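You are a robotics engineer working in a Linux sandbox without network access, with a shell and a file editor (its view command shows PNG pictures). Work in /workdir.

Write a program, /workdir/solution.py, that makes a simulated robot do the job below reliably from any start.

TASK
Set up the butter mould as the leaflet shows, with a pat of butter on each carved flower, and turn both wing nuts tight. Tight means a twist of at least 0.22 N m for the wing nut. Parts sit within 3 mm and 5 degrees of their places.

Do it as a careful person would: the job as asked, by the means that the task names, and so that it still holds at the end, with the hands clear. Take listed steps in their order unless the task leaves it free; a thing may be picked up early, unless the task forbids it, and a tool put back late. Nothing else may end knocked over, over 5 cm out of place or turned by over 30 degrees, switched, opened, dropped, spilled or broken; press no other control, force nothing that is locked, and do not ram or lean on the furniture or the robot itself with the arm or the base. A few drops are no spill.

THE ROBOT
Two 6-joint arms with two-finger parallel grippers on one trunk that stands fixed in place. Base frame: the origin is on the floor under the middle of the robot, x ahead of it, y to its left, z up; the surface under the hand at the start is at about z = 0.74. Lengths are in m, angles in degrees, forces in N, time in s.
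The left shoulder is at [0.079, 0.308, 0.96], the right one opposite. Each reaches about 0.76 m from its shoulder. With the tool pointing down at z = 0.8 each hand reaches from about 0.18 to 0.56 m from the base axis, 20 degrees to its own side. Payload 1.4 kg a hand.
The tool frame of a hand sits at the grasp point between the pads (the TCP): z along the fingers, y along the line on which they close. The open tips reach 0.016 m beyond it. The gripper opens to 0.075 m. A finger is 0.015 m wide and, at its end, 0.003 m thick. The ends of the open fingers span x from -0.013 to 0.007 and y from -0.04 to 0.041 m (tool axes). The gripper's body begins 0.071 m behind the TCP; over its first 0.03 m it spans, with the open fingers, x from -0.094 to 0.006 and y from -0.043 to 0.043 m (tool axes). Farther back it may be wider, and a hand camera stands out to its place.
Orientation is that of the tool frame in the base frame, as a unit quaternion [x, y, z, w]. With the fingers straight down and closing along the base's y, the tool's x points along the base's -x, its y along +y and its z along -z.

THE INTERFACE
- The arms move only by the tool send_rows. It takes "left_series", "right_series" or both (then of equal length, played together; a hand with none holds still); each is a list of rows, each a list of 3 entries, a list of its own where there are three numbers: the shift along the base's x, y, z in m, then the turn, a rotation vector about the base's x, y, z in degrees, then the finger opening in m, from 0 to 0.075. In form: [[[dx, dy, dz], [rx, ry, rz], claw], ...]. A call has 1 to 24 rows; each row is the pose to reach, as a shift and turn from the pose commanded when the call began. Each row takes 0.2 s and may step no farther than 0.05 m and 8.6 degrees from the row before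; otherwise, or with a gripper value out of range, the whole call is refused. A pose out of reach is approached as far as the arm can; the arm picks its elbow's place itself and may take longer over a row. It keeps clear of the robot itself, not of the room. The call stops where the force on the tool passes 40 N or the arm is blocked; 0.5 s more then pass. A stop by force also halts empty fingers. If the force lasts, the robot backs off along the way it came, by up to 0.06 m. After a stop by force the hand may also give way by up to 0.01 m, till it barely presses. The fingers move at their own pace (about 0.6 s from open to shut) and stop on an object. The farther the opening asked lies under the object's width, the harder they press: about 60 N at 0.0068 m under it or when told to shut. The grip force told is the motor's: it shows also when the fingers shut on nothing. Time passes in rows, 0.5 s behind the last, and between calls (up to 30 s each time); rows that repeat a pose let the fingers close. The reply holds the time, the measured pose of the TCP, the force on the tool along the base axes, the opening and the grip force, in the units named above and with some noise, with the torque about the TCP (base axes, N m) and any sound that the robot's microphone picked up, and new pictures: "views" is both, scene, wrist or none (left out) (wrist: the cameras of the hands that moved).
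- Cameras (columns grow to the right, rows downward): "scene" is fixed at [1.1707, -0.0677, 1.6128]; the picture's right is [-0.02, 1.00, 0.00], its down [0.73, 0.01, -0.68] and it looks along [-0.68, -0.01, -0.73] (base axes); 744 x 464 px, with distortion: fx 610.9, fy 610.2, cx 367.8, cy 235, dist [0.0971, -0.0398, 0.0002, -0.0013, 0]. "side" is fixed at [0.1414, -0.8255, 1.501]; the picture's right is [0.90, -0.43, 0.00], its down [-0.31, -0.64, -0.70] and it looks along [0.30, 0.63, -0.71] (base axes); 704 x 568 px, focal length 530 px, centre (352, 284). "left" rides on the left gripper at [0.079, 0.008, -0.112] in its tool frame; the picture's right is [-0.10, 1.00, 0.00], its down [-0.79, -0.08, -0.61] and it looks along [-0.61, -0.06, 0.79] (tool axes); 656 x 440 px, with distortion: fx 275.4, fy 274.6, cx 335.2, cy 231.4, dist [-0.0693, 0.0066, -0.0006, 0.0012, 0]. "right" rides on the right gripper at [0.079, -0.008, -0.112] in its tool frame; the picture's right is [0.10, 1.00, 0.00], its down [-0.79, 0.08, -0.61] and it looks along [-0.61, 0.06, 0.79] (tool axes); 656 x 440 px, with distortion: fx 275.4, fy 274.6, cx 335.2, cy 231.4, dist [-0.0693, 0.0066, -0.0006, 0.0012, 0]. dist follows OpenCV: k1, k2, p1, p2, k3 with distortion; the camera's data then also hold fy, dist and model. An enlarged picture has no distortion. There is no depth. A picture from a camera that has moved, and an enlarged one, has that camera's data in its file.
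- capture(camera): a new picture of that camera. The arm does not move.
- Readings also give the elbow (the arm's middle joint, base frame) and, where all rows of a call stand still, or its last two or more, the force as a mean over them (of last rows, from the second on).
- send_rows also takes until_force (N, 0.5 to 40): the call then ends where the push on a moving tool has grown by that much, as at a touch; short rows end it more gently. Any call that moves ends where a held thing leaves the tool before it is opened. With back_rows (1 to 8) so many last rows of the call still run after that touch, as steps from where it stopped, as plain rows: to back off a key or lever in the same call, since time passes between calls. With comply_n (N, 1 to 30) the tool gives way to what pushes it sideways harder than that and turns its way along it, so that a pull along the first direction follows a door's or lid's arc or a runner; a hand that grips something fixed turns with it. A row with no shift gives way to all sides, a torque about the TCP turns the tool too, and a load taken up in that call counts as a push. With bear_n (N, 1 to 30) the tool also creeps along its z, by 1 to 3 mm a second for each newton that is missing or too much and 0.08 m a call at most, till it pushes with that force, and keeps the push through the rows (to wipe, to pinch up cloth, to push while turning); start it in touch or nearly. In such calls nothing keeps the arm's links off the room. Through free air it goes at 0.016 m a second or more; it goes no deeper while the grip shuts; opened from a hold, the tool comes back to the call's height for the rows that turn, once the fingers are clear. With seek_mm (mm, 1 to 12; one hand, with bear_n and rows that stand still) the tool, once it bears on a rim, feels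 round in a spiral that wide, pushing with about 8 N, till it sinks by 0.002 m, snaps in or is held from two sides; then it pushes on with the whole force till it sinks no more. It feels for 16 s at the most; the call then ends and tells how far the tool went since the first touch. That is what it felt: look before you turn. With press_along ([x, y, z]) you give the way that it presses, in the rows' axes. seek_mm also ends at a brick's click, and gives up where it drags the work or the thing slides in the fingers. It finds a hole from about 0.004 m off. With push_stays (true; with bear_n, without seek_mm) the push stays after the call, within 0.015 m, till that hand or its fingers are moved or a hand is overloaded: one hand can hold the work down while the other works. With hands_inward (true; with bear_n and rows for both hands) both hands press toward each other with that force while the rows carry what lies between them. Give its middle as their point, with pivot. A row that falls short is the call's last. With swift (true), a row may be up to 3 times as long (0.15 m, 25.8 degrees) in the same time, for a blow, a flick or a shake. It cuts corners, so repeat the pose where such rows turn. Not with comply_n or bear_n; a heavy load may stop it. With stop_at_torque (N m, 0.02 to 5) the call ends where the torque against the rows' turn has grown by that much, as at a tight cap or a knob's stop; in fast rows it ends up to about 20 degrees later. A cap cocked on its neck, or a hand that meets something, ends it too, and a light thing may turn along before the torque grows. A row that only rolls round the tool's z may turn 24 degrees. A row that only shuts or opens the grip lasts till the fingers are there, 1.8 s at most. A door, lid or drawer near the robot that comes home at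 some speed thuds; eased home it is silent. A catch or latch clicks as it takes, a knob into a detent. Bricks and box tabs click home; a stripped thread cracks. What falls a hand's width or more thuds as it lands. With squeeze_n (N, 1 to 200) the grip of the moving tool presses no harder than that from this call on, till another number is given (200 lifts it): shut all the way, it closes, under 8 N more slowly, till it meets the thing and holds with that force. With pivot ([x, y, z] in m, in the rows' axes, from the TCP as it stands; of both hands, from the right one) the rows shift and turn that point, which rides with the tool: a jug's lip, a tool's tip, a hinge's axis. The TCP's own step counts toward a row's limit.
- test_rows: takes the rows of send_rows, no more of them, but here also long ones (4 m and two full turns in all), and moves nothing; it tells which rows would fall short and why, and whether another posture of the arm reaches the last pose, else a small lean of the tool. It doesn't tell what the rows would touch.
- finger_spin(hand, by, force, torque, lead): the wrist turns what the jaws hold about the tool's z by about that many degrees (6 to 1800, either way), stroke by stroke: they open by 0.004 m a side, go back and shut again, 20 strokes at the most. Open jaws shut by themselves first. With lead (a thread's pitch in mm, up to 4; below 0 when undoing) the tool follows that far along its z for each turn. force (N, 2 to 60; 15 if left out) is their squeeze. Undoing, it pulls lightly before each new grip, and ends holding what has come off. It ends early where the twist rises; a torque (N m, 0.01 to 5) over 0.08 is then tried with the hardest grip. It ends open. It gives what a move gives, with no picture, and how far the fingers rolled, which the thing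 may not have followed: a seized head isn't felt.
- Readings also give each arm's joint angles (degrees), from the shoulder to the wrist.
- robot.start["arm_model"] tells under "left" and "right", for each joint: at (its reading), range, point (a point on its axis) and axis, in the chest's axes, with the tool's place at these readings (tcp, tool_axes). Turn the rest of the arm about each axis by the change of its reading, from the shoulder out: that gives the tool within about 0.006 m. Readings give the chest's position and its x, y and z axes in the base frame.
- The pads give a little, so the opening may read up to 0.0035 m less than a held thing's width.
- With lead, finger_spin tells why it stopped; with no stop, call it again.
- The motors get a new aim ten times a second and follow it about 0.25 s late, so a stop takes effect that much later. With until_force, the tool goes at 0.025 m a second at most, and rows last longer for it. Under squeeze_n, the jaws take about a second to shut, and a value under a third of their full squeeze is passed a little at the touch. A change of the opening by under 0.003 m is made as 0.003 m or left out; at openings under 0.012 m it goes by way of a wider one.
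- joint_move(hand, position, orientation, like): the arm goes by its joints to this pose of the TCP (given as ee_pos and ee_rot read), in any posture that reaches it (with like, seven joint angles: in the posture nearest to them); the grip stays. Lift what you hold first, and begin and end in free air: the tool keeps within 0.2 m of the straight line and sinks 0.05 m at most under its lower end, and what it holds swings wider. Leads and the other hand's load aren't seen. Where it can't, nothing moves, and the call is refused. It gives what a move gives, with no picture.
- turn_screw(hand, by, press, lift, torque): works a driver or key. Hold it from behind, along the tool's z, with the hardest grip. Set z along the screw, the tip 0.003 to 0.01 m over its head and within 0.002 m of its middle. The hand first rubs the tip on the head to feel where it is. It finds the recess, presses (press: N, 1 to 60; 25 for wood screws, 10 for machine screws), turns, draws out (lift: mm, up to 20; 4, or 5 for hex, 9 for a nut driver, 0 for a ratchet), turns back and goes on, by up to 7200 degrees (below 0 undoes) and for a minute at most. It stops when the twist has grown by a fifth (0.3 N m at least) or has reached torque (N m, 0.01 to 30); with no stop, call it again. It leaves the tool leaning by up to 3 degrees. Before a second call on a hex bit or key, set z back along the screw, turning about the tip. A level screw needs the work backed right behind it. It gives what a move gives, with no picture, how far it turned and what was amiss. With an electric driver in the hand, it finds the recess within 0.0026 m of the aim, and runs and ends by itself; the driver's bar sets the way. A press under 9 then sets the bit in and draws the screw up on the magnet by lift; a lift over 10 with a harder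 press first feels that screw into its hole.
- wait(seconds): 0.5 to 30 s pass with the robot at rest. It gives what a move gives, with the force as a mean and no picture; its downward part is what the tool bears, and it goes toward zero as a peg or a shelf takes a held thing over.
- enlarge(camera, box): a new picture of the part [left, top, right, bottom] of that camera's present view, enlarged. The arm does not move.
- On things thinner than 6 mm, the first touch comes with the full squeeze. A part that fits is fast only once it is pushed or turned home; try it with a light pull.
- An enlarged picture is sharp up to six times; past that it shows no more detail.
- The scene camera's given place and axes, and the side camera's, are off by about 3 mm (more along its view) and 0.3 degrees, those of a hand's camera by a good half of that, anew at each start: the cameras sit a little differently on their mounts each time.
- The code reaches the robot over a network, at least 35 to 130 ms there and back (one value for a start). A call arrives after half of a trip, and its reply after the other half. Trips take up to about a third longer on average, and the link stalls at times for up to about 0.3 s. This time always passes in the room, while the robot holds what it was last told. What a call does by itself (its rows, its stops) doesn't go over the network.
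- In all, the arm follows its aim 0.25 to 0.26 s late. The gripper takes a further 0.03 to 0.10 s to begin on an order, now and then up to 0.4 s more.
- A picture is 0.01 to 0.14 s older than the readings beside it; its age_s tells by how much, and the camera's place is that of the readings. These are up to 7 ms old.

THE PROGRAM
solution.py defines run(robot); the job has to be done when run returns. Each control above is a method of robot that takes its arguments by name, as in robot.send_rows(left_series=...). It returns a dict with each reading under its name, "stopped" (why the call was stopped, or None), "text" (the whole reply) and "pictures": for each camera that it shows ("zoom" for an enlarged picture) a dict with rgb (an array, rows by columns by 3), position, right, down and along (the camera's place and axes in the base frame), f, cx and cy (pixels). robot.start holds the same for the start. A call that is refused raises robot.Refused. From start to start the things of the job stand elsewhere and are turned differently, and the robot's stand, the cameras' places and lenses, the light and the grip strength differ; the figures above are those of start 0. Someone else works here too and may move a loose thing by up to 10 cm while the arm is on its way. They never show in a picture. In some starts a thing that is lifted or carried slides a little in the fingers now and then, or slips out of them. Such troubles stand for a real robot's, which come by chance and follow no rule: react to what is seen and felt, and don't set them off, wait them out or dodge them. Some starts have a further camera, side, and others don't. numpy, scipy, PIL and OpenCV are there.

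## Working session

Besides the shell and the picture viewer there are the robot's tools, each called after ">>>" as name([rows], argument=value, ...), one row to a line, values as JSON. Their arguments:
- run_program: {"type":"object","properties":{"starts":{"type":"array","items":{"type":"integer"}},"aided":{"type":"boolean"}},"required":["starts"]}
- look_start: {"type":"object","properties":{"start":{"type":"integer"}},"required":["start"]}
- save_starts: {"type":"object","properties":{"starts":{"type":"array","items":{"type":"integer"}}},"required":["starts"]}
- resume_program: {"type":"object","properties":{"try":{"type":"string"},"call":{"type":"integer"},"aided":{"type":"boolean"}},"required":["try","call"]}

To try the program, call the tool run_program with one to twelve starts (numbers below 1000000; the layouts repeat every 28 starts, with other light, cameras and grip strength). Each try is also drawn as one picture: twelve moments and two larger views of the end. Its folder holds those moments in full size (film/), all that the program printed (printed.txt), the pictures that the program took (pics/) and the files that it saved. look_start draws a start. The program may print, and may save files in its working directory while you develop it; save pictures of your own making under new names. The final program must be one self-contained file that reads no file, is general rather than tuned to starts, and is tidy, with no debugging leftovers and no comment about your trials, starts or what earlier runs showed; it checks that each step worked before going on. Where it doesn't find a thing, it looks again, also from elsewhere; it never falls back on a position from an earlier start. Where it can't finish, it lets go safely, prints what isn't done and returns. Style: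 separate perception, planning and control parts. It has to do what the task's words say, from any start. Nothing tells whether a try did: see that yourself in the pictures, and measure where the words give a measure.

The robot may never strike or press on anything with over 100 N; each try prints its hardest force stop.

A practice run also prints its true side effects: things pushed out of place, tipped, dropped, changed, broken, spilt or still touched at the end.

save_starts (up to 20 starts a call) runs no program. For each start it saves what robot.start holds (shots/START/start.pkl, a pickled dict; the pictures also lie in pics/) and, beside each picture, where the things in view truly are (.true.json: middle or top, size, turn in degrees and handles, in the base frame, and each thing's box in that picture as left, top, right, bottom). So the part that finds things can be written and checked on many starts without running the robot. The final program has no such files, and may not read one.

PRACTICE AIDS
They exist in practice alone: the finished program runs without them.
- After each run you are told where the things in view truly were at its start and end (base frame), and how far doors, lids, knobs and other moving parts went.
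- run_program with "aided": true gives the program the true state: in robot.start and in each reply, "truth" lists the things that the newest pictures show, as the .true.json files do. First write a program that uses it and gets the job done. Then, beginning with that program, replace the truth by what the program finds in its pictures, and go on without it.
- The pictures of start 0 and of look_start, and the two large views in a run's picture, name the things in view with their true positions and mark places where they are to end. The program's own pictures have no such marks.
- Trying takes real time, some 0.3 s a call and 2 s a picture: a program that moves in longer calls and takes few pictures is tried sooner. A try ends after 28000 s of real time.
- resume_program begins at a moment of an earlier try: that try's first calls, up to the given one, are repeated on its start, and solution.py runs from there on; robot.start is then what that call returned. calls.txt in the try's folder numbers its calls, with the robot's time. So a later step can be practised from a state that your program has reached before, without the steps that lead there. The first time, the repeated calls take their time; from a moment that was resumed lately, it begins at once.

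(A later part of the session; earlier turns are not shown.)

```bash
cd /workdir; cat src/vision.py src/world.py
```

```text
from shapes import *


class View:
    """A picture with its camera. `pose` takes camera axes (right, down, along) to the base frame."""

    def __init__(self, picture):
        self.rgb = np.asarray(picture["rgb"])
        self.height, self.width = self.rgb.shape[:2]
        axes = np.column_stack([picture["right"], picture["down"], picture["along"]])
        self.pose = pose(Rotation.from_matrix(axes).as_matrix(), picture["position"])
        self.focal = np.array([picture["f"], picture.get("fy") or picture["f"]])
        self.centre = np.array([picture["cx"], picture["cy"]]) - 0.5
        dist = picture.get("dist")
        self.dist = np.zeros(5) if dist is None else np.array(dist, float)
        self.smooth = cv2.GaussianBlur(self.rgb.astype(np.float32), (0, 0), 0.7)

    def project(self, pts):
        """Pixels, depths and normalised image points of base-frame points."""
        p = (np.asarray(pts) - self.pose[:3, 3]) @ self.pose[:3, :3]
        depth = p[..., 2]
        flat = np.clip(p[..., :2] / np.maximum(depth, 0.01)[..., None], -2, 2)
        x, y = flat[..., 0], flat[..., 1]
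        k1, k2, p1, p2, k3 = self.dist
        r2 = x * x + y * y
        gain = 1 + np.minimum(r2, 3) * (k1 + np.minimum(r2, 3) * (k2 + np.minimum(r2, 3) * k3))
        bent = np.stack([x * gain + 2 * p1 * x * y + p2 * (r2 + 2 * x * x),
                         y * gain + 2 * p2 * x * y + p1 * (r2 + 2 * y * y)], -1)
        return bent * self.focal + self.centre, depth, flat

    def rays(self, pixels):
        matrix = np.array([[self.focal[0], 0, self.centre[0]], [0, self.focal[1], self.centre[1]], [0, 0, 1]])
        flat = cv2.undistortPoints(np.asarray(pixels, float).reshape(-1, 1, 2), matrix, self.dist)[:, 0]
        return np.column_stack([flat, np.ones(len(flat))]) @ self.pose[:3, :3].T

    def on_level(self, pixels, z):
        rays, eye = self.rays(pixels), self.pose[:3, 3]
        return eye + rays * ((z - eye[2]) / np.minimum(rays[:, 2], -1e-3))[:, None]

    def inside(self, pixels, margin=0):
        return ((pixels >= margin) & (pixels <= np.array([self.width, self.height]) - 1 - margin)).all(-1)

    def colours(self, pixels, image=None):
        grid = np.asarray(pixels, np.float32)
        flat = grid.reshape(-1, 2)
        count = len(flat)
        flat = np.resize(flat, (-(-max(count, 1) // 512), 512, 2)) if count else np.zeros((1, 512, 2), np.float32)
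        image = self.smooth if image is None else image
        values = cv2.remap(image, flat, None, cv2.INTER_LINEAR, borderMode=cv2.BORDER_REPLICATE)
        return values.reshape(-1, *image.shape[2:])[:count].reshape(*grid.shape[:-1], *image.shape[2:])


class Body:
    def __init__(self, shape, where):
        self.shape, self.pose = shape, where


def hand_bodies(tool, opening):
    return [Body(PALM, tool)] + [Body(f, tool @ shift(0, way * opening / 2, 0)) for f, way in zip(FINGERS, (-1, 1))]


def hidden(eye, pts, bodies, grow=0.0):
    """Which of the points have one of the bodies between them and the eye."""
    out = np.zeros(len(pts), bool)
    ways = unit(pts - eye)
    for body in bodies:
        corners = apply(body.pose, body.shape.corners)
        middle = (corners.min(0) + corners.max(0)) / 2 - eye
        radius = np.linalg.norm(corners - eye - middle, axis=1).max() + grow
        near = np.flatnonzero(~out & (middle @ middle - (ways @ middle) ** 2 < radius ** 2))
        if not len(near):
            continue
        back = inv(body.pose)
        start = apply(back, eye)
        span = apply(back, pts[near]) - start
        for planes, _ in body.shape.solids:
            gap = planes[:, :3] @ start + planes[:, 3] - grow
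            rate = span @ planes[:, :3].T
            rate[np.abs(rate) < 1e-9] = 1e-9
            t = -gap / rate
            enter = np.where(rate < 0, t, 0).max(1)
            leave = np.where(rate > 0, t, 1).min(1)
            out[near[np.maximum(enter, 0) < np.minimum(leave, 1)]] = True
    return out


def edge_points(view, body, spacing):
    """Points along the edges that face the camera, in the body's frame: point, tangent, outward way, weight, rim."""
    eye = apply(inv(body.pose), view.pose[:3, 3])
    lines = body.shape.lines
    for x, radius, low, high, weight in body.shape.rods:
        to_eye = eye[:2] - [x, 0]
        if norm(to_eye) > radius * 1.2:
            for way in (-1, 1):
                a = math.atan2(to_eye[1], to_eye[0]) + way * math.acos(radius / norm(to_eye))
                px, py = x + radius * math.cos(a), radius * math.sin(a)
                faces = [f(a + b) for b in (-0.3, 0.3) for f in (math.cos, math.sin, lambda _: 0)]
                lines = np.vstack([lines, [px, py, low, px, py, high, *faces, 0, weight]])
    a, b = lines[:, 0:3], lines[:, 3:6]
    far = np.maximum(np.linalg.norm((a + b) / 2 - eye, axis=1), 0.05)
    seen = np.linalg.norm(np.cross(b - a, unit((a + b) / 2 - eye)), axis=1) * view.focal[0] / far / spacing
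    total = np.cumsum(seen + 1e-9)
    marks = np.arange(0.5, total[-1])
    which = np.searchsorted(total, marks)
    part = (total[which] - marks) / (seen[which] + 1e-9)
    lines = lines[which]
    pts = lines[:, 0:3] + (lines[:, 3:6] - lines[:, 0:3]) * part[:, None]
    tangent, face1, face2 = unit(lines[:, 3:6] - lines[:, 0:3]), lines[:, 6:9], lines[:, 9:12]
    sight = unit(eye - pts)
    facing = np.sort(np.column_stack([(face1 * sight).sum(1), (face2 * sight).sum(1)]), axis=1)
    rim = facing[:, 0] < 0
    outward = unit(face1 + face2)
    across = unit(np.cross(tangent, sight))
    across *= np.sign((across * outward).sum(1) + 1e-9)[:, None]
    inset = (face1 + face2) / (1 + (face1 * face2).sum(1))[:, None]
    pts = pts + lines[:, 12:13] * (np.where(rim[:, None], across, outward) - inset)
    keep = (facing[:, 1] > 0.03) & (rim | (facing[:, 0] > 0.12))
    lift = inset * (lines[:, 12:13] + 0.3 * MM)
    return dict(local=pts[keep], tangent=tangent[keep], across=across[keep], lift=lift[keep], weight=lines[keep, 13],
                rim=rim[keep], line=which[keep], part=part[keep])


def visible_edges(view, body, scene, hands=(), spacing=5.0):
    """The body's edge points that this view shows, with their pixels and the pixel normals."""
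    e = edge_points(view, body, spacing)
    pts = apply(body.pose, e["local"])
    pixel, depth, _ = view.project(pts)
    keep = view.inside(pixel, 3) & (depth > 0.03)
    eye = view.pose[:3, 3]
    lifted = apply(body.pose, e["local"] + e["lift"])
    keep[keep] = ~hidden(eye, lifted[keep], [body] + [b for b in scene if b is not body])
    keep[keep] = ~hidden(eye, lifted[keep], hands, 1.5 * MM)
    e = {k: v[keep] for k, v in e.items()}
    pts, pixel = pts[keep], pixel[keep]
    along = unit(view.project(pts + e["tangent"] @ body.pose[:3, :3].T * 0.2 * MM)[0] - pixel)
    normal = along[:, ::-1] * [1, -1]
    outward = view.project(pts + e["across"] @ body.pose[:3, :3].T * 0.2 * MM)[0] - pixel
    e.update(pixel=pixel, normal=normal * np.sign((normal * outward).sum(1) + 1e-12)[:, None])
    return e


CHANNELS = np.array([[0.33, 0.34, 0.33], [1.0, 0.0, -1.0], [0.5, -1.0, 0.5]], np.float32).T


def find_edges(view, e, reach):
    """Colour steps across each edge point: their offsets along the normal (px) and their strengths."""
    steps = np.arange(-reach - 2, reach + 3, dtype=float)
    normal = e["normal"]
    grid = e["pixel"][:, None] + normal[:, None] * steps[:, None]
    side = normal[:, None, ::-1] * [1.3, -1.3]
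    profile = (view.colours(grid) + view.colours(grid + side) + view.colours(grid - side)) @ CHANNELS / 3
    change = profile[:, 2:] - profile[:, :-2]
    size = np.linalg.norm(change, axis=2)
    before, here, after = size[:, :-2], size[:, 1:-1], size[:, 2:]
    peak = (here > before) & (here >= after)
    offset = steps[2:-2] + 0.5 * (before - after) / np.minimum(before - 2 * here + after, -1e-6) * peak
    strength = here / (profile[:, 2:-2, 0] + 30)
    strength = np.clip((strength - 0.025) / (strength + 0.12), 0, 1) * peak
    return offset, strength


def pull_rows(view, pts, normal, pivot):
    """How each point's pixel moves along its normal for a shift and a turn about the pivot."""
    _, depth, flat = view.project(pts)
    g = normal * view.focal / depth[:, None]
    g = np.column_stack([g, -(g * flat).sum(1)]) @ view.pose[:3, :3].T
    return np.hstack([g, np.cross(pts - pivot, g)])


def match(offset, strength, shifted, blur):
    """Soft choice among the steps near where the model now lies: residual (px) and trust."""
    gap = offset - shifted[:, None]
    w = strength * np.exp(-0.5 * (gap / blur) ** 2)
    total = w.sum(1)
    return (w * gap).sum(1) / (total + 1e-9), total / (total + 0.08)


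class Mover:
    """A view or a body whose pose is being adjusted, by a shift and a turn about a pivot."""

    def __init__(self, thing, pivot):
        self.thing, self.first, self.pivot = thing, thing.pose.copy(), np.array(pivot)
        self.state = np.zeros(6)
        self.sign = -1 if isinstance(thing, View) else 1

    def set(self, state):
        self.state = state
        self.thing.pose = pose(exp_rot(state[3:]), self.pivot + state[:3]) @ shift(*-self.pivot) @ self.first


def spread(shifts_mm, turns_deg, rot=np.eye(3)):
    """A 6 x 6 covariance from standard deviations along the axes of rot."""
    axes = np.kron(np.eye(2), rot)
    sigma = np.concatenate([np.broadcast_to(shifts_mm, 3) * MM, np.broadcast_to(turns_deg, 3) * DEG])
    return axes @ np.diag(sigma ** 2) @ axes.T


def edge_maps(view, radius):
    """For each of 8 directions, how near each pixel is to an edge of that direction (at half size)."""
    if not hasattr(view, "maps"):
        image = view.smooth @ CHANNELS
        gx, gy = (cv2.Sobel(image, cv2.CV_32F, a, 1 - a, ksize=3) / 4 for a in (1, 0))
        xx, yy, xy = (gx * gx).sum(2), (gy * gy).sum(2), (gx * gy).sum(2)
        strength = np.sqrt(xx + yy) / (image[..., 0] + 30)
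        strength = np.clip((strength - 0.04) / (strength + 0.15), 0, 1)
        angle = np.arctan2(2 * xy, xx - yy)
        pool = np.ones((2, 2), np.uint8)
        view.maps = {0: [cv2.dilate(strength * np.clip(2 * np.cos(angle - k * np.float32(np.pi / 4)) - 1, 0, 1),
                                    pool, anchor=(0, 0))[::2, ::2] for k in range(8)]}
    if radius not in view.maps:
        disc = cv2.getStructuringElement(cv2.MORPH_ELLIPSE, (2 * (radius // 3) + 1,) * 2)
        planes = [cv2.GaussianBlur(cv2.dilate(m, disc), (0, 0), radius / 4) for m in view.maps[0]]
        view.maps[radius] = np.stack([m - 0.6 * cv2.blur(m, (4 * radius + 9,) * 2) for m in planes])
    return view.maps[radius]


def search(views, bodies, mover, cov, scene=(), hands=(), tries=1500):
    """Coarse pose by sampling the prior and narrowing down on the samples that lay edges on edges."""
    sets = []
    for view in views:
        found = [(b, visible_edges(view, b, scene, hands, 5.0)) for b in bodies]
        pts = np.vstack([apply(b.pose, e["local"]) for b, e in found])
        pick = np.linspace(0, len(pts) - 1, min(len(pts), 260)).astype(int)
        pixel, normal, weight = (np.concatenate([e[k] for _, e in found])[pick] for k in ("pixel", "normal", "weight"))
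        rows = [pull_rows(view, pts[pick], np.tile(a, (len(pick), 1)), mover.pivot) * mover.sign for a in np.eye(2)]
        bins = np.round(np.arctan2(normal[:, 1], normal[:, 0]) * 8 / np.pi).astype(int) % 8
        sets.append((view, pixel, rows, bins, weight))
    count = sum(s[4].sum() for s in sets)
    if count < 6:
        return
    rng = np.random.default_rng(0)
    root = np.linalg.cholesky(cov + np.eye(6) * 1e-12)
    reach = max(np.sqrt(np.median(((r @ root) ** 2).sum(1))) for s in sets for r in s[2] if len(r))
    draws, width = rng.normal(size=(tries, 6)) * 1.2, 0.45
    draws[0] = 0
    while True:
        radius = next((r for r in (2, 4, 8) if r >= reach * width * 0.9), 14)
        steps, score = draws @ root.T, -0.004 * (draws ** 2).sum(1)
        for view, pixel, rows, bins, weight in sets:
            maps = edge_maps(view, radius)
            u, v = (np.clip((pixel[:, k] + steps @ rows[k].T + 0.5) / 2, 0, maps.shape[2 - k] - 1).astype(int)
                    for k in (0, 1))
            score += maps[bins, v, u] @ weight / count
        best = draws[np.argsort(-score)[:30]]
        if reach * width < 1.0:
            break
        draws = np.vstack([best, np.repeat(best, 20, 0) + rng.normal(size=(600, 6)) * width])
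        width *= 0.62
    mover.set(mover.state + root @ best[0])


def fit(views, bodies, movers, cov, scene=(), hands=(), blurs=(3.0, 1.6, 1.0), spacing=5.0):
    """Adjusts the movers till the bodies' edges lie on the pictures' edges. Returns the covariance that is left."""
    slot = {id(m.thing): (m, np.arange(6 * i, 6 * i + 6)) for i, m in enumerate(movers)}
    info = prior = np.linalg.inv(cov + np.eye(len(cov)) * 1e-12)
    for blur in blurs:
        sets = []
        for view in views:
            for body in bodies:
                e = visible_edges(view, body, scene, hands, spacing)
                if len(e["pixel"]):
                    sets.append((view, body, e, *find_edges(view, e, int(3 * blur) + 1)))
        for _ in range(4):
            info, pull = prior.copy(), -prior @ np.concatenate([m.state for m in movers])
            for view, body, e, offset, strength in sets:
                pts = apply(body.pose, e["local"])
                shifted = ((view.project(pts)[0] - e["pixel"]) * e["normal"]).sum(1)
                residual, trust = match(offset, strength, shifted, blur)
                used = [slot[key] for key in (id(view), id(body)) if key in slot]
                rows = np.hstack([m.sign * pull_rows(view, pts, e["normal"], m.pivot + m.state[:3]) for m, _ in used])
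                at = np.concatenate([columns for _, columns in used])
                w = trust * e["weight"] / (blur * 1.2) ** 2
                info[np.ix_(at, at)] += rows.T @ (rows * w[:, None])
                pull[at] += rows.T @ (w * residual)
            step = np.linalg.solve(info, pull)
            for m, columns in slot.values():
                m.set(m.state + step[columns])
    return np.linalg.inv(info)


def support(view, body, scene=(), hands=()):
    """The share of the body's visible outline that lies on an edge in the picture, and how many points that is of."""
    e = visible_edges(view, body, scene, hands, 3.0)
    weight = e["weight"] * np.where(e["rim"], 1, 0.3)
    if weight.sum() < 1:
        return 0.0, 0.0
    offset, strength = find_edges(view, e, 3)
    hit = np.minimum((strength * np.exp(-0.5 * (offset / 1.0) ** 2)).max(1) / 0.3, 1)
    return float(hit @ weight / weight.sum()), float(weight.sum())
from scipy.linalg import block_diag
from vision import *
from kin import *

TABLE = 0.74


def nudged(m, twist):
    """The pose m shifted and turned in its own axes."""
    return m @ pose(exp_rot(twist[3:]), twist[:3])


def carried(rot, lever):
    """Takes a shift and turn given in the axes rot to base axes, about a point that lies `lever` further on."""
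< truncated lines 304-324 >
..., 6), 0.35)

    def box_round(self, points, least=130):
        """The part of the picture to enlarge for these points, or None if they are out of view."""
        self.view.pose = self.pose
        pixels, size = self.view.project(points)[0], np.array([self.view.width, self.view.height])
        if not self.view.inside(pixels).any():
            return None
        half = size / size[0] * min(max(((np.ptp(pixels, axis=0) + 16) / size * size[0]).max(), least), size[0]) / 2
        middle = np.clip((pixels.min(0) + pixels.max(0)) / 2, half, size - half)
        return [int(v) for v in (*(middle - half), *(middle + half))]

    def correct(self, step):
        self.pose = nudged(self.pose, step)


class Hand:
    """Where a hand truly is: its readings, and what the pictures have shown to be wrong with them."""

    OFFSET, JOINTS, TOOL, SLACK, MOUNT = slice(0, 6), slice(0, 22), slice(22, 28), slice(28, 34), slice(34, 40)
    USUAL = np.array([0, 35, 70, 60, 0, 0]) * DEG
    PLAY = np.array([0.2, 0.12, 0.15, 0.25, 0.35, 0.35]) * DEG

    def __init__(self, name, start):
        self.name = name
        model = start["arm_model"][name]
        self.kin = Kinematics(model, np.array(start["chest position"]))
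        self.error, self.load, self.load_width = np.zeros(40), None, 0.0
        self.take_reading(start)
        view = View(start["pictures"][name])
        view.pose = inv(self.kin.frames(self.kin.from_reading(model["at"]))[2]) @ view.pose
        self.given_mount, mount_cov = locate_by_fingers(view, self.width)
        sigmas = np.array([1, 2.5, 2.5, 3, 3, 3] + [0.1, 0.15, 0.5, 1] + [1.2] * 6 + [0.7] * 6) * DEG
        self.prior = block_diag(np.diag(sigmas ** 2), spread(1.5, 0.3), self.slack_cov(), mount_cov)

    def take_reading(self, reply):
        self.reading = pose(Rotation.from_quat(reply[self.name + "_ee_rot"]).as_matrix(), reply[self.name + "_ee_pos"])
        self.joints = self.kin.from_reading(reply[self.name + "_joint angles"])
        self.width = reply[self.name + "_width"]
        self.force = np.array(reply[self.name + "_force"])
        self.torque = np.array(reply[self.name + "_ft_torque"])

    def has_lost_load(self):
        return self.load is not None and self.width < self.load_width - 4 * MM

    def weight_torques(self, q):
        points, axes, tool = self.kin.frames(q)
        masses = [(1.3, (points[1] + points[2]) / 2), (1.0, (points[2] + points[3]) / 2), (0.85, points[4]),
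                  (0.65, apply(tool, [-0.04, 0, -0.1]))]
        moments = [sum(m * (c - points[j]) for m, c in masses[j - 1:]) for j in range(1, 5)]
        return (np.cross(moments, -9.81 * UP) * axes[1:5]).sum(1)

    def joint_terms(self, q):
        """What a joint's error is made of: an offset, sag under weight, and a trend over its range."""
        sag = np.eye(6)[:, 1:5] * self.weight_torques(q)
        return np.hstack([np.eye(6), sag, np.diag(q - self.USUAL), np.diag((q - self.USUAL) ** 2 / 2)])

    def joint_error(self, q):
        return self.joint_terms(q) @ self.error[self.JOINTS]

    def true_tool(self, q):
        return nudged(self.kin.frames(q + self.joint_error(q))[2], self.error[self.TOOL] + self.error[self.SLACK])

    def joints_for(self, tool):
        """The joint readings at which the tool truly has this pose."""
        true = self.kin.solve(tool @ inv(nudged(np.eye(4), self.error[self.TOOL] + self.error[self.SLACK])))[0]
        return true - self.joint_error(true - self.joint_error(true - self.error[self.OFFSET]))

    @property
    def tool(self):
        return self.true_tool(self.joints) @ inv(self.kin.frames(self.joints)[2]) @ self.reading

    @property
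    def mount(self):
        return nudged(self.given_mount, self.error[self.MOUNT])

    @property
    def pose(self):
        """The pose of the hand's camera."""
        return self.tool @ self.mount

    def slack_cov(self):
        rows = np.kron(np.eye(2), self.reading[:3, :3].T) @ self.kin.jacobian(self.joints) * self.PLAY
        return rows @ rows.T + spread(0.6, 0.1)

    def tool_rows(self, point):
        """How the tool shifts at this point and turns, for each term of the error."""
        tool, rows = self.tool, np.zeros((6, len(self.error)))
        lever = point - tool[:3, 3]
        jacobian = carried(np.eye(3), lever) @ self.kin.jacobian(self.joints + self.joint_error(self.joints))
        rows[:, self.JOINTS] = jacobian @ self.joint_terms(self.joints)
        rows[:, self.TOOL] = rows[:, self.SLACK] = carried(tool[:3, :3], lever)
        return rows

    def correct(self, step):
        self.error = self.error + step

    def bodies(self):
        return hand_bodies(self.tool, self.width)


class Thing(Body):
    """A part on the table, in the mould (`base` is set) or in a hand (`holder` is set, `grip` is its pose there)."""

    def __init__(self, shape, where):
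        super().__init__(shape, where)
        self.kind = shape.name
        self.holder = self.grip = self.base = None
        self.seen, self.failed_grasps, self.strikes = (0.0, 0.0), [], 0

    def fits(self, least=0.62):
        """Whether the last picture agreed with the pose, or showed too little of the thing to tell."""
        return self.seen[0] > least or self.seen[1] < 10

    @property
    def centre(self):
        return apply(self.pose, UP * self.shape.size[2] / 2)

    def correct(self, step):
        if self.holder:
            self.grip = moved(self.grip, step[:3], step[3:])
        else:
            self.pose = moved(self.pose, step[:3], step[3:])


class World:
    """A Kalman filter over the cameras' and the arms' errors and the poses of the things."""

    def __init__(self, start):
        self.hands = {name: Hand(name, start) for name in ("left", "right")}
        self.cameras = {name: FixedCamera(name, p) for name, p in start["pictures"].items() if name not in self.hands}
        self.things, self.slots, self.cov = [], {}, np.zeros((0, 0))
        for item in (*self.hands.values(), *self.cameras.values()):
            self.reset(item, item.prior)

    def reset(self, item, cov):
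        """Forgets what the filter knew of the item and gives it this covariance."""
        if item not in self.slots:
            self.slots[item] = np.arange(len(self.cov), len(self.cov) + len(cov))
            self.cov = block_diag(self.cov, cov)
        at = self.slots[item]
        self.cov[at], self.cov[:, at] = 0, 0
        self.cov[np.ix_(at, at)] = cov

    def add(self, thing, cov):
        self.things.append(thing)
        self.reset(thing, cov)
        return thing

    def of_kind(self, kind):
        return [t for t in self.things if t.kind == kind]

    def state(self):
        return self.cov.copy(), [(item, {k: v.copy() for k, v in vars(item).items() if k in ("pose", "grip", "error")
                                         and v is not None}) for item in self.slots]

    def restore(self, state):
        self.cov = state[0].copy()
        for item, values in state[1]:
            vars(item).update({k: v.copy() for k, v in values.items()})

    def loosen(self, thing, cov):
        """The thing may have been pushed, and with it all that is built on it. A held one may have slid."""
        rows = np.zeros((len(self.cov), 6))
        for t in self.things:
            if t is thing or t.base is thing:
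                rows[self.slots[t]] = carried(np.eye(3), t.pose[:3, 3] - thing.pose[:3, 3])
        self.cov += rows @ cov @ rows.T

    def jolt(self, thing):
        """A held thing has touched something: it may have shifted between the pads, and the arm has given way."""
        self.loosen(thing, spread((0.4, 0.02, 0.4), (0.05, 3 if thing.kind == "butter pat" else 0.5, 0.05)))
        self.slacken(thing.holder, 1)

    def slacken(self, hand, times):
        slack = self.slots[hand][Hand.SLACK]
        self.cov[np.ix_(slack, slack)] += hand.slack_cov() * times

    def take_reading(self, reply):
        for hand in self.hands.values():
            before = hand.joints
            hand.take_reading(reply)
            travel = np.abs(hand.joints - before).max() / DEG
            keep, at = math.exp(-travel / 25), self.slots[hand][Hand.SLACK]
            hand.error[Hand.SLACK] *= keep
            self.cov[at] *= keep
            self.cov[:, at] *= keep
            self.cov[np.ix_(at, at)] += hand.slack_cov() * (1 - keep ** 2 + min(travel, 1) * 0.4 + 0.01)
        self.follow_hands()

    def follow_hands(self):
        for t in self.things:
            if t.holder:
                t.pose = t.holder.tool @ t.grip

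    def rows(self, item, pivot):
        """How the item (for a hand: its camera) shifts and turns about the pivot, for each term of the state."""
        rows = np.zeros((6, len(self.cov)))
        at, lever = self.slots[item], pivot - item.pose[:3, 3]
        if isinstance(item, Hand):
            rows[:, at] = item.tool_rows(pivot)
            rows[:, at[Hand.MOUNT]] = carried(item.pose[:3, :3], lever)
        elif isinstance(item, FixedCamera):
            rows[:, at] = carried(item.pose[:3, :3], lever)
        elif item.holder:
            rows[:, self.slots[item.holder]] = item.holder.tool_rows(pivot)
            rows[:, at] = carried(item.holder.tool[:3, :3], lever)
        else:
            rows[:, at] = carried(np.eye(3), lever)
        return rows

    def doubt(self, item, other):
        """Covariance of the item's pose relative to the other's, about the item's origin."""
        rows = self.rows(item, item.pose[:3, 3]) - self.rows(other, item.pose[:3, 3])
        return rows @ self.cov @ rows.T

    def take(self, thing, hand, grip, cov):
        thing.holder, thing.grip, thing.base = hand, grip, None
        hand.load, hand.load_width = thing, hand.width
        self.reset(thing, cov)
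        self.follow_hands()

    def put(self, thing, where, cov, beside=None):
        """The thing stands free at this pose, known as well as cov says, relative to `beside` if that is given."""
        if thing.holder:
            thing.holder.load = None
        thing.holder = thing.grip = None
        thing.pose, thing.shape = where, SHAPES[thing.kind]
        self.reset(thing, cov)
        if beside:
            rows, at = self.rows(beside, where[:3, 3]), self.slots[thing]
            shared = rows @ self.cov
            self.cov[at] += shared
            self.cov[:, at] += shared.T
            self.cov[np.ix_(at, at)] += shared @ rows.T

    def observe(self, view, camera, things=None):
        """Fits the things to a picture of this camera and updates the filter. Each thing's `seen` tells how it fits."""
        view.pose = camera.pose
        scene = self.things
        hands = {hand: hand.bodies() for hand in self.hands.values()}
        covers = sum(hands.values(), [])
        shown = []
        for t in scene if things is None else things:
            t.seen = (0.0, 0.0)
            if len(visible_edges(view, t, scene, covers)["pixel"]) >= 10:
                shown.append(t)
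        if not shown:
            return
        pivot = camera.tool[:3, 3] if isinstance(camera, Hand) else view.pose[:3, 3]
        movers = [Mover(view, pivot)] + [Mover(t, t.pose[:3, 3]) for t in shown]
        rows = np.vstack([self.rows(item, m.pivot) for item, m in zip([camera] + shown, movers)])
        prior = rows @ self.cov @ rows.T + np.kron(np.eye(len(movers)), spread(0.03, 0.01))
        self.find_roughly(view, camera, movers, prior, [Mover(b, pivot) for b in hands.get(camera, [])], covers)
        left = fit([view], shown, movers, prior, scene, covers)
        for t in shown:
            t.seen = support(view, t, scene, covers)
        good = [t for t in shown if t.seen[0] > 0.55]
        if len(good) < len(shown):
            left = fit([view], good, movers, prior, scene, covers, blurs=(1.3, 1.0))
        found = np.concatenate([m.state for m in movers])
        fitted = view.pose
        for m in movers[1:]:
            m.set(np.zeros(6))
        gain = np.linalg.solve(prior, rows @ self.cov).T
        step = gain @ found
        self.cov = self.cov - gain @ (prior - left) @ gain.T
        self.cov = (self.cov + self.cov.T) / 2
        for item, at in self.slots.items():
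            item.correct(step[at])
        if isinstance(camera, Hand):
            rest = inv(camera.tool) @ fitted @ inv(camera.mount)
            camera.error[Hand.SLACK] += np.concatenate([rest[:3, 3], log_rot(rest[:3, :3])])
        self.follow_hands()

    def find_roughly(self, view, camera, movers, prior, riders, covers):
        """Brings the camera, then each thing, within the fit's reach, where the filter is less sure than that."""
        def blur(i, cov):
            pts = apply(movers[i].thing.pose, movers[i].thing.shape.corners[::3])
            pts = pts[view.project(pts)[1] > 0.03]
            rows = np.vstack([pull_rows(view, pts, np.tile(a, (len(pts), 1)), movers[i].pivot) for a in np.eye(2)])
            return math.sqrt(np.median(((rows @ cov) * rows).sum(1))) if len(pts) else 0.0

        def settle(i):
            """Takes mover i as known: the others follow as far as they are bound to it."""
            nonlocal prior
            at = np.arange(6 * i, 6 * i + 6)
            gain = np.linalg.solve(prior[np.ix_(at, at)] + np.eye(6) * 1e-10, prior[at]).T
            step = (gain @ (movers[i].state - expected[i])).reshape(-1, 6)
            prior = prior - gain @ prior[at]
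            for j in waiting:
                expected[j] += step[j]
                movers[j].set(expected[j].copy())

        def own(i):
            return prior[6 * i:6 * i + 6, 6 * i:6 * i + 6]

        expected = np.zeros((len(movers), 6))
        waiting = sorted(range(1, len(movers)), key=lambda i: -norm(movers[i].thing.shape.size))
        given = prior - prior[:, :6] @ np.linalg.solve(prior[:6, :6], prior[:6])
        steady = [i for i in waiting if movers[i].thing.holder is not camera
                  and np.trace(given[6 * i:6 * i + 3, 6 * i:6 * i + 3]) < (6 * MM) ** 2]
        if steady:
            i = max(steady, key=lambda i: norm(movers[i].thing.shape.size) / norm(movers[i].pivot - view.pose[:3, 3]))
            cov = self.doubt(movers[i].thing, camera)
            if blur(i, cov) > 2.0:
                about = carried(np.eye(3), movers[0].pivot - movers[i].pivot)
                search([view], [movers[j].thing for j in steady], movers[0], 1.5 * about @ cov @ about.T, self.things, covers)
                for m in riders:
                    m.set(movers[0].state)
            held = [j for j in waiting if j not in steady]
            waiting, rest = held, waiting
            settle(0)
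            waiting = rest
        while waiting:
            i = waiting.pop(0)
            thing = movers[i].thing
            cov = own(i) if steady else self.doubt(thing, camera)
            if blur(i, cov) > 2.5:
                search([view], [thing], movers[i], cov, self.things, covers, tries=1000)
                settle(i)
```

```bash
cd /workdir; sed -n 1,42p src/world.py; cat src/control.py src/job.py src/harness.py
```

```text
from scipy.linalg import block_diag
from vision import *
from kin import *

TABLE = 0.74


def nudged(m, twist):
    """The pose m shifted and turned in its own axes."""
    return m @ pose(exp_rot(twist[3:]), twist[:3])


def carried(rot, lever):
    """Takes a shift and turn given in the axes rot to base axes, about a point that lies `lever` further on."""
    return np.block([[rot, np.cross(rot.T, lever).T], [np.zeros((3, 3)), rot]])


def locate_by_fingers(view, opening):
    """The pose of a hand's camera in the tool frame, from the outline of the fingers, and its covariance."""
    fingers = hand_bodies(np.eye(4), opening)[1:]
    mover = Mover(view, view.pose[:3, 3])
    prior = spread(1.6, 0.15)
    search([view], fingers, mover, prior, tries=600)
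    left = fit([view], fingers, [mover], prior, blurs=(2.0, 1.2, 0.8), spacing=2.0)
    axes = np.kron(np.eye(2), view.pose[:3, :3])
    return view.pose, axes.T @ left @ axes + spread(0.2, 0.02)


class FixedCamera:
    """The scene or side camera, with the correction to its given pose."""

    def __init__(self, name, picture):
        self.name, self.view = name, View(picture)
        self.pose = self.view.pose
        self.prior = spread((3, 3, 6), 0.35)

    def box_round(self, points, least=130):
        """The part of the picture to enlarge for these points, or None if they are out of view."""
        self.view.pose = self.pose
        pixels, size = self.view.project(points)[0], np.array([self.view.width, self.view.height])
        if not self.view.inside(pixels).any():
            return None
from planning import *

# ---------------------------------------------------------------- control

ROW_SHIFT, ROW_TURN, MAX_ROWS = 0.045, 8.4 * DEG, 24
SWINGS_BELOW = 32 * DEG


class Trouble(Exception):
    """A step did not go as planned; the job makes things safe, looks again and plans anew."""


class Lag:
    """How far each joint comes to rest from its aim: friction against the last motion, and sag. Learnt on the way."""

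    def __init__(self):
        self.state = np.column_stack([np.array([0.13, 0.3, 0.25, 0.12, 0.2, 0.15]), np.zeros(6)]) * DEG
        self.cov = np.tile(np.diag([0.12 * DEG, 0.2 * DEG]) ** 2, (6, 1, 1))

    def lead(self, motion):
        return self.state[:, 0] * np.tanh(motion / (0.04 * DEG)) + self.state[:, 1]

    def learn(self, motion, travel, lag):
        self.cov[:, 0, 0] += (0.01 * DEG) ** 2
        self.cov[:, 1, 1] += (0.02 * DEG) ** 2 + (0.004 * travel) ** 2
        for j in np.flatnonzero(np.abs(motion) > 0.08 * DEG):
            row = np.array([np.sign(motion[j]), 1])
            gain = self.cov[j] @ row / (row @ self.cov[j] @ row + (0.06 * DEG) ** 2)
            self.state[j] += gain * np.clip(lag[j] - row @ self.state[j], -0.4 * DEG, 0.4 * DEG)
            self.cov[j] -= np.outer(gain, row @ self.cov[j])


class Arm:
    """Moves one hand by true poses and looks through its camera."""

    def __init__(self, link, world, name):
        self.link, self.world, self.name = link, world, name
        self.hand = world.hands[name]
        self.kin, self.lag = self.hand.kin, Lag()
        self.aim = self.hand.reading.copy()
        self.opening = min(self.hand.width, OPEN)
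        self.picture = self.view = None
        self.adrift = False

    def rows(self, aims):
        return [[d.tolist(), (a / DEG).tolist(), self.opening] for d, a in (pose_gap(self.aim, p) for p in aims)]

    def update(self, reply, aim):
        self.aim = self.hand.reading.copy() if reply["stopped"] else aim
        self.adrift |= bool(reply["stopped"])
        self.picture = reply["pictures"].get(self.name)

    def send(self, aims, opening=None, look=False, **options):
        """Plays these commanded poses. Returns whether the torque that was asked for stopped it."""
        self.opening = self.opening if opening is None else float(np.clip(opening, 0, OPEN))
        for first in range(0, len(aims), MAX_ROWS):
            part = aims[first:first + MAX_ROWS]
            if look and first + MAX_ROWS >= len(aims):
                options["views"] = "wrist"
            reply = self.link.send_rows(**{self.name + "_series": self.rows(part)}, **options)
            self.world.take_reading(reply)
            self.update(reply, part[-1])
            if "torque grew" in (reply["stopped"] or ""):
                return True
            if reply["stopped"] or self.hand.has_lost_load():
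                raise Trouble(reply["stopped"] or "the part has left the fingers")
        return False

    def aims(self, tools, pace=1.0):
        """Commanded poses that take the tool through these true poses, straight in joint space, ahead by the lag."""
        aims, aimed, was = [self.aim], self.kin.solve(self.aim)[0], self.hand.joints_for(self.hand.tool)
        for tool, before in zip(tools, [None, *tools]):
            if tool is before:
                aims.append(aims[-1])
                continue
            q = self.hand.joints_for(tool)
            goal, count = q + self.lag.lead(q - was), 1
            while True:
                leg = [aims[-1]] + [self.kin.frames(aimed + (goal - aimed) * i / count)[2] for i in range(1, count + 1)]
                gaps = [pose_gap(a, b) for a, b in zip(leg, leg[1:])]
                over = max(max(norm(d) / ROW_SHIFT, norm(a) / ROW_TURN) for d, a in gaps) / pace
                if over <= 1 or count > 200:
                    break
                count = max(count + 1, int(count * over))
            aims, aimed, was = aims + leg[1:], goal, q
        return aims[1:]

    def go(self, tools, opening=None, pace=1.0, free=True, **options):
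        """Moves through these true poses; `free` says that nothing is touched on the way."""
        before = self.hand.joints_for(self.hand.tool)
        last = self.hand.joints_for(tools[-2]) if len(tools) > 1 else before
        aims = self.aims(tools, pace)
        settling = 6 if self.kin.solve(aims[-1])[0][2] < SWINGS_BELOW else 1
        stopped = self.send(aims + aims[-1:] * settling, opening, **options)
        if free and not stopped:
            now = self.hand.joints_for(self.hand.tool)
            motion = self.hand.joints_for(tools[-1]) - last if len(tools) > 1 else now - before
            likely = self.kin.frames(now + self.lag.lead(motion))[2]
            if self.adrift or norm(pose_gap(likely, self.aim)[0]) > 0.012:
                self.aim, self.adrift = likely, False
            else:
                self.lag.learn(motion, np.abs(now - before).max(), self.kin.solve(self.aim)[0] - now)
        return stopped

    def straight(self, tool, step=0.015, start=None):
        """True poses on the straight way to this one, from where the tool is or from `start`."""
        start = self.hand.tool if start is None else start
        d, a = pose_gap(start, tool)
        count = max(1, math.ceil(max(norm(d) / step, norm(a) / (ROW_TURN * 0.9))))
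        return [between(start, tool, i / count) for i in range(1, count + 1)]

    def grip(self, opening, rows=1, **options):
        return self.send([self.aim] * rows, opening, **options)

    def rest(self):
        self.send([self.aim] * 2, look=True)

    def look(self):
        """Fits the model to the picture from where the hand now is."""
        self.view = View(self.picture or self.link.capture(camera=self.name)["pictures"][self.name])
        self.picture = None
        self.world.observe(self.view, self.hand)


def go_together(paths, **options):
    """Takes both arms through their true poses, row by row."""
    aims = {arm: arm.aims(tools) for arm, tools in paths.items()}
    count = max(map(len, aims.values()))
    aims = {arm: [rows[len(rows) * i // count] for i in range(count)] + rows[-1:] for arm, rows in aims.items()}
    for first in range(0, count + 1, MAX_ROWS):
        parts = {arm: rows[first:first + MAX_ROWS] for arm, rows in aims.items()}
        reply = next(iter(aims)).link.send_rows(**{arm.name + "_series": arm.rows(p) for arm, p in parts.items()}, **options)
        next(iter(aims)).world.take_reading(reply)
        for arm, part in parts.items():
            arm.update(reply, part[-1])
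        if reply["stopped"]:
            raise Trouble(reply["stopped"])
from skills import *


class Job:
    def __init__(self, worker):
        self.worker, self.world, self.planner = worker, worker.world, worker.planner
        self.base, self.steps = worker.base, leaflet_steps()
        self.site, self.sited, self.prepared = None, False, set()

    def seats_for(self, kind):
        return [seat for step in self.steps for seat in step if seat.kind == kind and not seat.thing]

    def route(self, thing, seats, where, **options):
        """The way of a part to one of these seats, with the base at `where`. A nut goes to the stud on its own side."""
        hands = list(self.world.hands.values())
        if thing.kind == "wing nut":
            seats = sorted(seats, key=lambda seat: (where @ seat.pose)[1, 3])
            nuts = sorted((t for t in self.world.of_kind("wing nut") if not t.base), key=lambda t: t.pose[1, 3])
            seats = [seats[min(nuts.index(thing), len(seats) - 1)]]
            hands = [self.world.hands["left" if (where @ seats[0].pose)[1, 3] > where[1, 3] else "right"]]
        goals = [(seat, local) for seat in seats for local in seat.poses()]
        move = self.planner.route(thing, [where @ raised(local, seat.drop) for seat, local in goals], hands, **options)
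        if move and move.goal is not None:
            move.goal = goals[move.goal]
        return move

    def fetch(self, thing, move):
        """Carries out the move, or draws the part nearer if it is hard to reach. Returns whether it could do either."""
        far = min(norm((thing.centre - hand.kin.foot)[:2]) for hand in self.world.hands.values()) > 0.52
        if far and thing.kind in DRAG_POINTS and (not move or move.pick_cost > 1.6):
            way = self.planner.drag(thing)
            if way:
                self.worker.drag(thing, *way)
                return True
        if move:
            self.worker.carry(move)
        return bool(move)

    def prepare(self):
        """Clears the site, brings the base there, and moves the parts that could not be fetched once the mould stands."""
        if self.site is None:
            self.site = self.planner.site(self.base)
        self.planner.reserved = [footprint(self.base.shape, self.site, 0.03)]
        order = [step[0].kind for step in self.steps]
        in_way = [] if self.sited else self.planner.lying_on(self.base, self.site)
        for thing in in_way + [t for t in self.planner.loose() if t not in self.prepared and t.kind != "carved plate"]:
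            left = [t for t in self.world.things if t is not thing and t is not self.base
                    and (t.kind not in order or order.index(t.kind) >= order.index(thing.kind))]
            later = Relief(self.planner.floor, left + [Body(MOULD, self.site)])
            move = self.route(thing, self.seats_for(thing.kind), self.site, aside=thing in in_way, later=later)
            if move and move.goal:
                self.prepared.add(thing)
            elif self.fetch(thing, move):
                return True
        if self.sited:
            return False
        self.worker.move_base(self.site)
        self.site, self.sited, self.prepared = self.base.pose, True, set()
        return True

    def advance(self):
        """Does the next piece of work. Returns False when there is none left."""
        step = next((step for step in self.steps if not all(seat.done for seat in step)), None)
        if step is None:
            return False
        if step is self.steps[0] and not any(seat.thing for seat in step) and self.prepare():
            return True
        seat = next(seat for seat in step if not seat.done)
        seats = self.seats_for(seat.kind) if seat.kind == "wing nut" else [seat]
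        loose = [s for s in step if s.thing and not s.done]
        if loose:
            self.worker.screw_down(loose[0])
            return True
        self.planner.reserved = [footprint(self.base.shape, self.base.pose, 0.03)]
        moves = [(t, self.route(t, seats, self.base.pose)) for t in self.world.of_kind(seat.kind) if not t.base]
        for thing, move in sorted(moves, key=lambda row: row[1].cost if row[1] else np.inf):
            if self.fetch(thing, move):
                return True
        raise Trouble("no way to fetch a %s" % seat.kind)

    def recover(self, trouble):
        """Gets the hands free and clear, and the model right."""
        lost = [trouble.thing] if isinstance(trouble, Lost) else []
        for hand, arm in self.worker.arms.items():
            if hand.has_lost_load():
                lost.append(hand.load)
                self.world.put(hand.load, at_rest(hand.load.pose), spread(30, 30))
        for hand, arm in self.worker.arms.items():
            if hand.load:
                self.worker.set_aside(arm)
            else:
                self.worker.withdraw(arm)
        for thing in lost:
            if not thing.holder:
                self.find_again(thing)
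import os
os.environ.setdefault("OPENBLAS_NUM_THREADS","1")
import pickle, time, os, json, sys
from job import *
import world as W
np.set_printoptions(precision=1,suppress=True,linewidth=170)
SH={k:SHAPES[f().name] for k,f in MAKE.items()}
def truth_pose(t):
    n=t['name']; c=np.array(t['centre'],float); R=rot_z(t['yaw']*DEG)
    if n=='wing nut' and t['tilt']>45:
        R=R@rot_x(math.pi/2); return pose(R,c-R[:,2]*.0115)
    c[2]=t['foot_top_z'][0]; return pose(R,c)
class Link:
    def __init__(s,robot,n=0): s.robot=robot; s.n=n; s.start=robot.start; s.clock=0; s.Refused=robot.Refused; s.truth={}
    def __getattr__(s,k):
        if k.startswith('__') or k=='robot': raise AttributeError(k)
        f=getattr(s.robot,k)
        def call(**kw):
            s.n+=1; r=f(**kw); s.clock=r.get('clock') or s.clock
            if r.get('truth'): s.truth=r['truth']
            if REC: os.makedirs('rec',exist_ok=True); pickle.dump((k,kw,r),open('rec/%03d.pkl'%s.n,'wb'))
            if r['stopped']: print('  [%d] STOP'%s.n,r['stopped'])
            for line in r['text'].split('\n'):
                if not line.startswith(('clock','left_','right_','chest','taken','left joints','right joints','truth')) and k!='enlarge': print('  [%d] >'%s.n,line[:300])
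            return r
        return call
    def __getstate__(s): return {k:v for k,v in s.__dict__.items() if k not in('robot','Refused','start')}
def draw(view,bodies,hands=(),scale=2,crop=None,scene=None,spacing=3):
    im=cv2.resize(view.rgb,None,fx=scale,fy=scale,interpolation=cv2.INTER_CUBIC)
    for b in bodies:
        e=visible_edges(view,b,scene or bodies,hands,spacing)
        for p,r in zip(e['pixel'],e['rim']):
            cv2.circle(im,tuple(np.round(((p+.5)*scale-.5)*16).astype(int).tolist()),9,(255,0,255) if r else (0,255,0),-1,cv2.LINE_AA,4)
    if crop: im=im[int(crop[1]*scale):int(crop[3]*scale),int(crop[0]*scale):int(crop[2]*scale)]
    return im
def zoom_box(view,pts,pad=8):
    px=view.project(pts)[0]; lo=np.maximum(px.min(0)-pad,0); hi=np.minimum(px.max(0)+pad,[view.width,view.height])
    return [int(lo[0]),int(lo[1]),int(hi[0]),int(hi[1])] if (hi-lo).min()>8 else None
def add_truth(w,things,cov=spread((1,1,.2),(.2,.2,1))):
    from planning import Floor
    for t in things:
        if t['name'] in SH and t['name']!='leaflet': w.add(Thing(SH[t['name']],truth_pose(t)),cov)
    if not w.of_kind('board stand'):
        c=sorted(w.of_kind('cross board'),key=lambda t:t.pose[1,3])[-1]
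        w.add(Thing(SH['board stand'],c.pose@pose(rot_z(-math.pi/2),[0,0,-.008])),cov)
    if not w.of_kind('slate'):
        a,b=w.of_kind('butter pat'); w.add(Thing(SH['butter slate'],pose(a.pose[:3,:3]@rot_z(math.pi/2),(a.pose[:3,3]+b.pose[:3,3])/2-UP*.008)),spread((3,3,.2),(.2,.2,2)))
    fl=Floor(); u=np.zeros(Floor.SIZE,np.uint8)
    lo=min(apply(t.pose,t.shape.corners)[:,0].min() for t in w.things); hi=max(apply(t.pose,t.shape.corners)[:,1].max() for t in w.things)
    Floor.paint(u,[(x,y) for x in(lo-.02,.7) for y in(-.55,hi)],1); fl.usable=u>0
    return fl

def f1(v,k=1): return '['+' '.join('%.1f'%x for x in np.asarray(v)/k)+']'
def lean_of(T): return math.degrees(math.asin(np.clip(-T[2,0],-1,1)))
class DevWorker(Worker):
    def note(s,what,*a):
        n='[%d %.0fs]'%(s.link.n,s.link.clock)
        if what=='look':
            arm,things=a; bad=[t for t in s.world.things if t.seen[1]>10 and t.seen[0]<.6]
            if bad or VERB or any(t.seen[0]<.8 for t in things): print(n,'look',arm.name[0],' '.join('%s %.2f/%d'%(t.kind[:5],*t.seen) for t in things),'| bad:',[t.kind[:5] for t in s.world.things if t.seen[1]>10 and t.seen[0]<.6])
            im=draw(arm.view,[t for t in s.world.things if t.seen[1]],[b for h in s.world.hands.values() for b in h.bodies()],scene=s.world.things)
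            os.makedirs('ov',exist_ok=True); cv2.imwrite('ov/%03d.jpg'%s.link.n,im[...,::-1],[1,85])
        elif what=='glance':
            view,things=a
            if VERB or any(t.seen[0]<.8 for t in things): print(n,'glance',' '.join('%s %.2f/%d'%(t.kind[:5],*t.seen) for t in things),'| bad:',[t.kind[:5] for t in s.world.things if t.seen[1]>10 and t.seen[0]<.6])
            im=draw(view,[t for t in s.world.things if t.seen[1]],[b for h in s.world.hands.values() for b in h.bodies()],scene=s.world.things,spacing=5)
            os.makedirs('ov',exist_ok=True); cv2.imwrite('ov/%03d.jpg'%s.link.n,im[...,::-1],[1,85])
        elif what=='grasp': d,r=pose_gap(a[1],a[0].hand.tool); print(n,'grasp miss',f1(d,MM),f1(r,DEG))
        elif what in('align','down','placed'):
            m=inv(a[1])@a[0].pose; print(n,what,f1(m[:3,3],MM),f1(log_rot(m[:3,:3]),DEG),*(('entry %.0f cmd %.0f F'%(a[2]/MM,a[3]/MM),f1(a[4]),'off',f1(a[5]/[MM,MM,DEG]),s.brief(a[0])) if what=='down' else ()))
            if what=='placed': s.show_truth(a[0])
        elif what=='move': m=a[0]; print(n,'=== move',m.thing.kind,m.hand.name,'cost %.1f lean %.0f w %.0f'%(m.cost,lean_of(m.place@m.tool),m.width/MM),f1(m.thing.pose[:3,3],MM),'->',f1(m.place[:3,3],MM),bool(m.goal))
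        elif what=='stroke':
            t=min((t for t in s.link.truth if t['name']=='wing nut'),key=lambda t:norm(t['centre']-a[0].centre),default=None)
            print(n,'stroke h%.1f w%.1f'%(a[2],a[3]),a[4],a[5],'yaw %.0f %.2f'%(yaw_of(a[0].pose)/DEG,a[0].seen[0]),t and (t['yaw'],round(t['foot_top_z'][0]/MM-740)))
        elif what=='base': print(n,'base',f1(a[0][:3,3],MM),'%.1f'%(yaw_of(a[0])/DEG),'site',f1(a[1][:3,3],MM),'%.1f'%(yaw_of(a[1])/DEG),a[2])
        else: print(n,what,*[round(x,2) if isinstance(x,float) else x for x in a])
    def brief(s,thing):
        tr=[t for t in s.link.truth if t['name'] in SH and SH[t['name']].name==thing.kind]
        if not tr: return ''
        t=min(tr,key=lambda t:norm(np.array(t['centre'])-thing.centre)); return 'T z%.0f t%s'%(t['foot_top_z'][0]/MM-740,t['tilt'])
    def show_truth(s,thing):
        tr=[t for t in s.link.truth if t['name'] in SH and SH[t['name']].name==thing.kind]
        if tr:
            t=min(tr,key=lambda t:norm(np.array(t['centre'])-thing.centre)); print('    truth',t['centre'],t['yaw'],t['tilt'],t['foot_top_z'],'est',f1(thing.centre,MM),'%.1f'%(yaw_of(thing.pose)/DEG))
def save(job):
    pickle.dump(GOLOG,open('go.pkl','wb')); pickle.dump(LOOKLOG,open('look.pkl','wb'))
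    for a in job.worker.arms.values(): a.view=None
    os.makedirs('ck',exist_ok=True); pickle.dump(job,open('ck/%03d.pkl'%job.worker.link.n,'wb')); print('CK',job.worker.link.n,'%.0fs real'%(time.time()-T0))
def load(path,robot):
    job=pickle.load(open(path,'rb')); l=job.worker.link; l.robot=robot; l.start=robot.start; l.Refused=robot.Refused
    for t in job.world.things: t.shape=SHAPES[t.kind]
    for a in job.worker.arms.values(): a.__dict__.setdefault('adrift',False)
    for c in job.world.cameras.values():
        if not hasattr(c,'view'): c.view=View(pickle.load(open(os.path.dirname(path)+'/../../011_start3/start.pkl','rb'))['pictures'][c.name])
    return job
T0=time.time()
GOLOG=[]; LOOKLOG=[]
_go=Arm.go
def go_logged(s,tools,*a,**k):
    q0=s.hand.joints_for(s.hand.tool); r=_go(s,tools,*a,**k)
    GOLOG.append(dict(n=s.link.n,arm=s.name,q0=q0,qs=[s.hand.joints_for(t) for t in tools],aim=s.kin.solve(s.aim)[0],q=s.hand.joints_for(s.hand.tool),free=k.get('free',True),lag=s.lag.state.copy(),force=s.hand.force))
    if VERB:
        d,t=pose_gap(tools[-1],s.hand.tool); g=GOLOG[-1]
        print('   go miss',f1(d,MM),f1(t,DEG),'dq',np.round((g['q']-g['qs'][-1])/DEG,2).tolist(),'aim-q',np.round((g['aim']-g['q'])/DEG,2).tolist())
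    return r
Arm.go=go_logged
_look=Arm.look
def look_logged(s):
    p=s.hand.tool; _look(s); d,t=pose_gap(p,s.hand.tool)
    LOOKLOG.append(dict(n=s.link.n,arm=s.name,q=s.hand.joints.copy(),reading=s.hand.reading.copy(),tool=s.hand.tool,before=p,err=s.hand.error.copy(),cam=s.hand.pose,width=s.hand.width,things=[(t.kind,t.pose.copy(),t.seen,bool(t.holder)) for t in s.world.things],held=[t.kind for t in s.world.things if t.holder is s.hand],pts=sum(t.seen[1] for t in s.world.things if t.seen[0]>.6 and not t.holder)))
    if VERB: print('   look moved tool',f1(d,MM),f1(t,DEG))
Arm.look=look_logged
VERB=False
CHEAT=True
REC=True

class DevJob(Job):
    def find_again(s,t):
        l=s.worker.link; tr=[]
        for c in ('scene','left','right'):
            l.capture(camera=c); tr+=[x for x in l.truth if x['name'] in SH and SH[x['name']].name==t.kind]
        others=[o for o in s.world.of_kind(t.kind) if o is not t]
        tr=[x for x in tr if all(norm(np.array(x['centre'])-o.centre)>.012 for o in others)]
        x=min(tr,key=lambda x:norm(np.array(x['centre'])-t.centre)); p=truth_pose(x)
        p=min((p@pose(rot_z(a)) for a in ((0,) if t.kind=='wing nut' else (0,math.pi))),key=lambda p:norm(pose_gap(p,t.pose)[1]))
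        print('CHEAT refind',t.kind,f1(t.pose[:3,3],MM),'->',f1(p[:3,3],MM),x['yaw'],x['tilt'],x['foot_top_z']); s.world.put(t,p,resting_doubt(t,p,2,4))
        if x['tilt']>20 and t.kind!='wing nut': raise SystemExit('tipped')
def work(job,steps=100):
    troubles=0
    for k in range(steps):
        try:
            if not job.advance(): break
        except Trouble as e:
            print('[%d] TROUBLE'%job.worker.link.n,e); troubles+=1
            if troubles>8: return
            try: job.recover(e)
            except Trouble as e: print('TROUBLE in recovery',e)
        save(job)
    for arm in job.worker.arms.values(): job.worker.park(arm)
```

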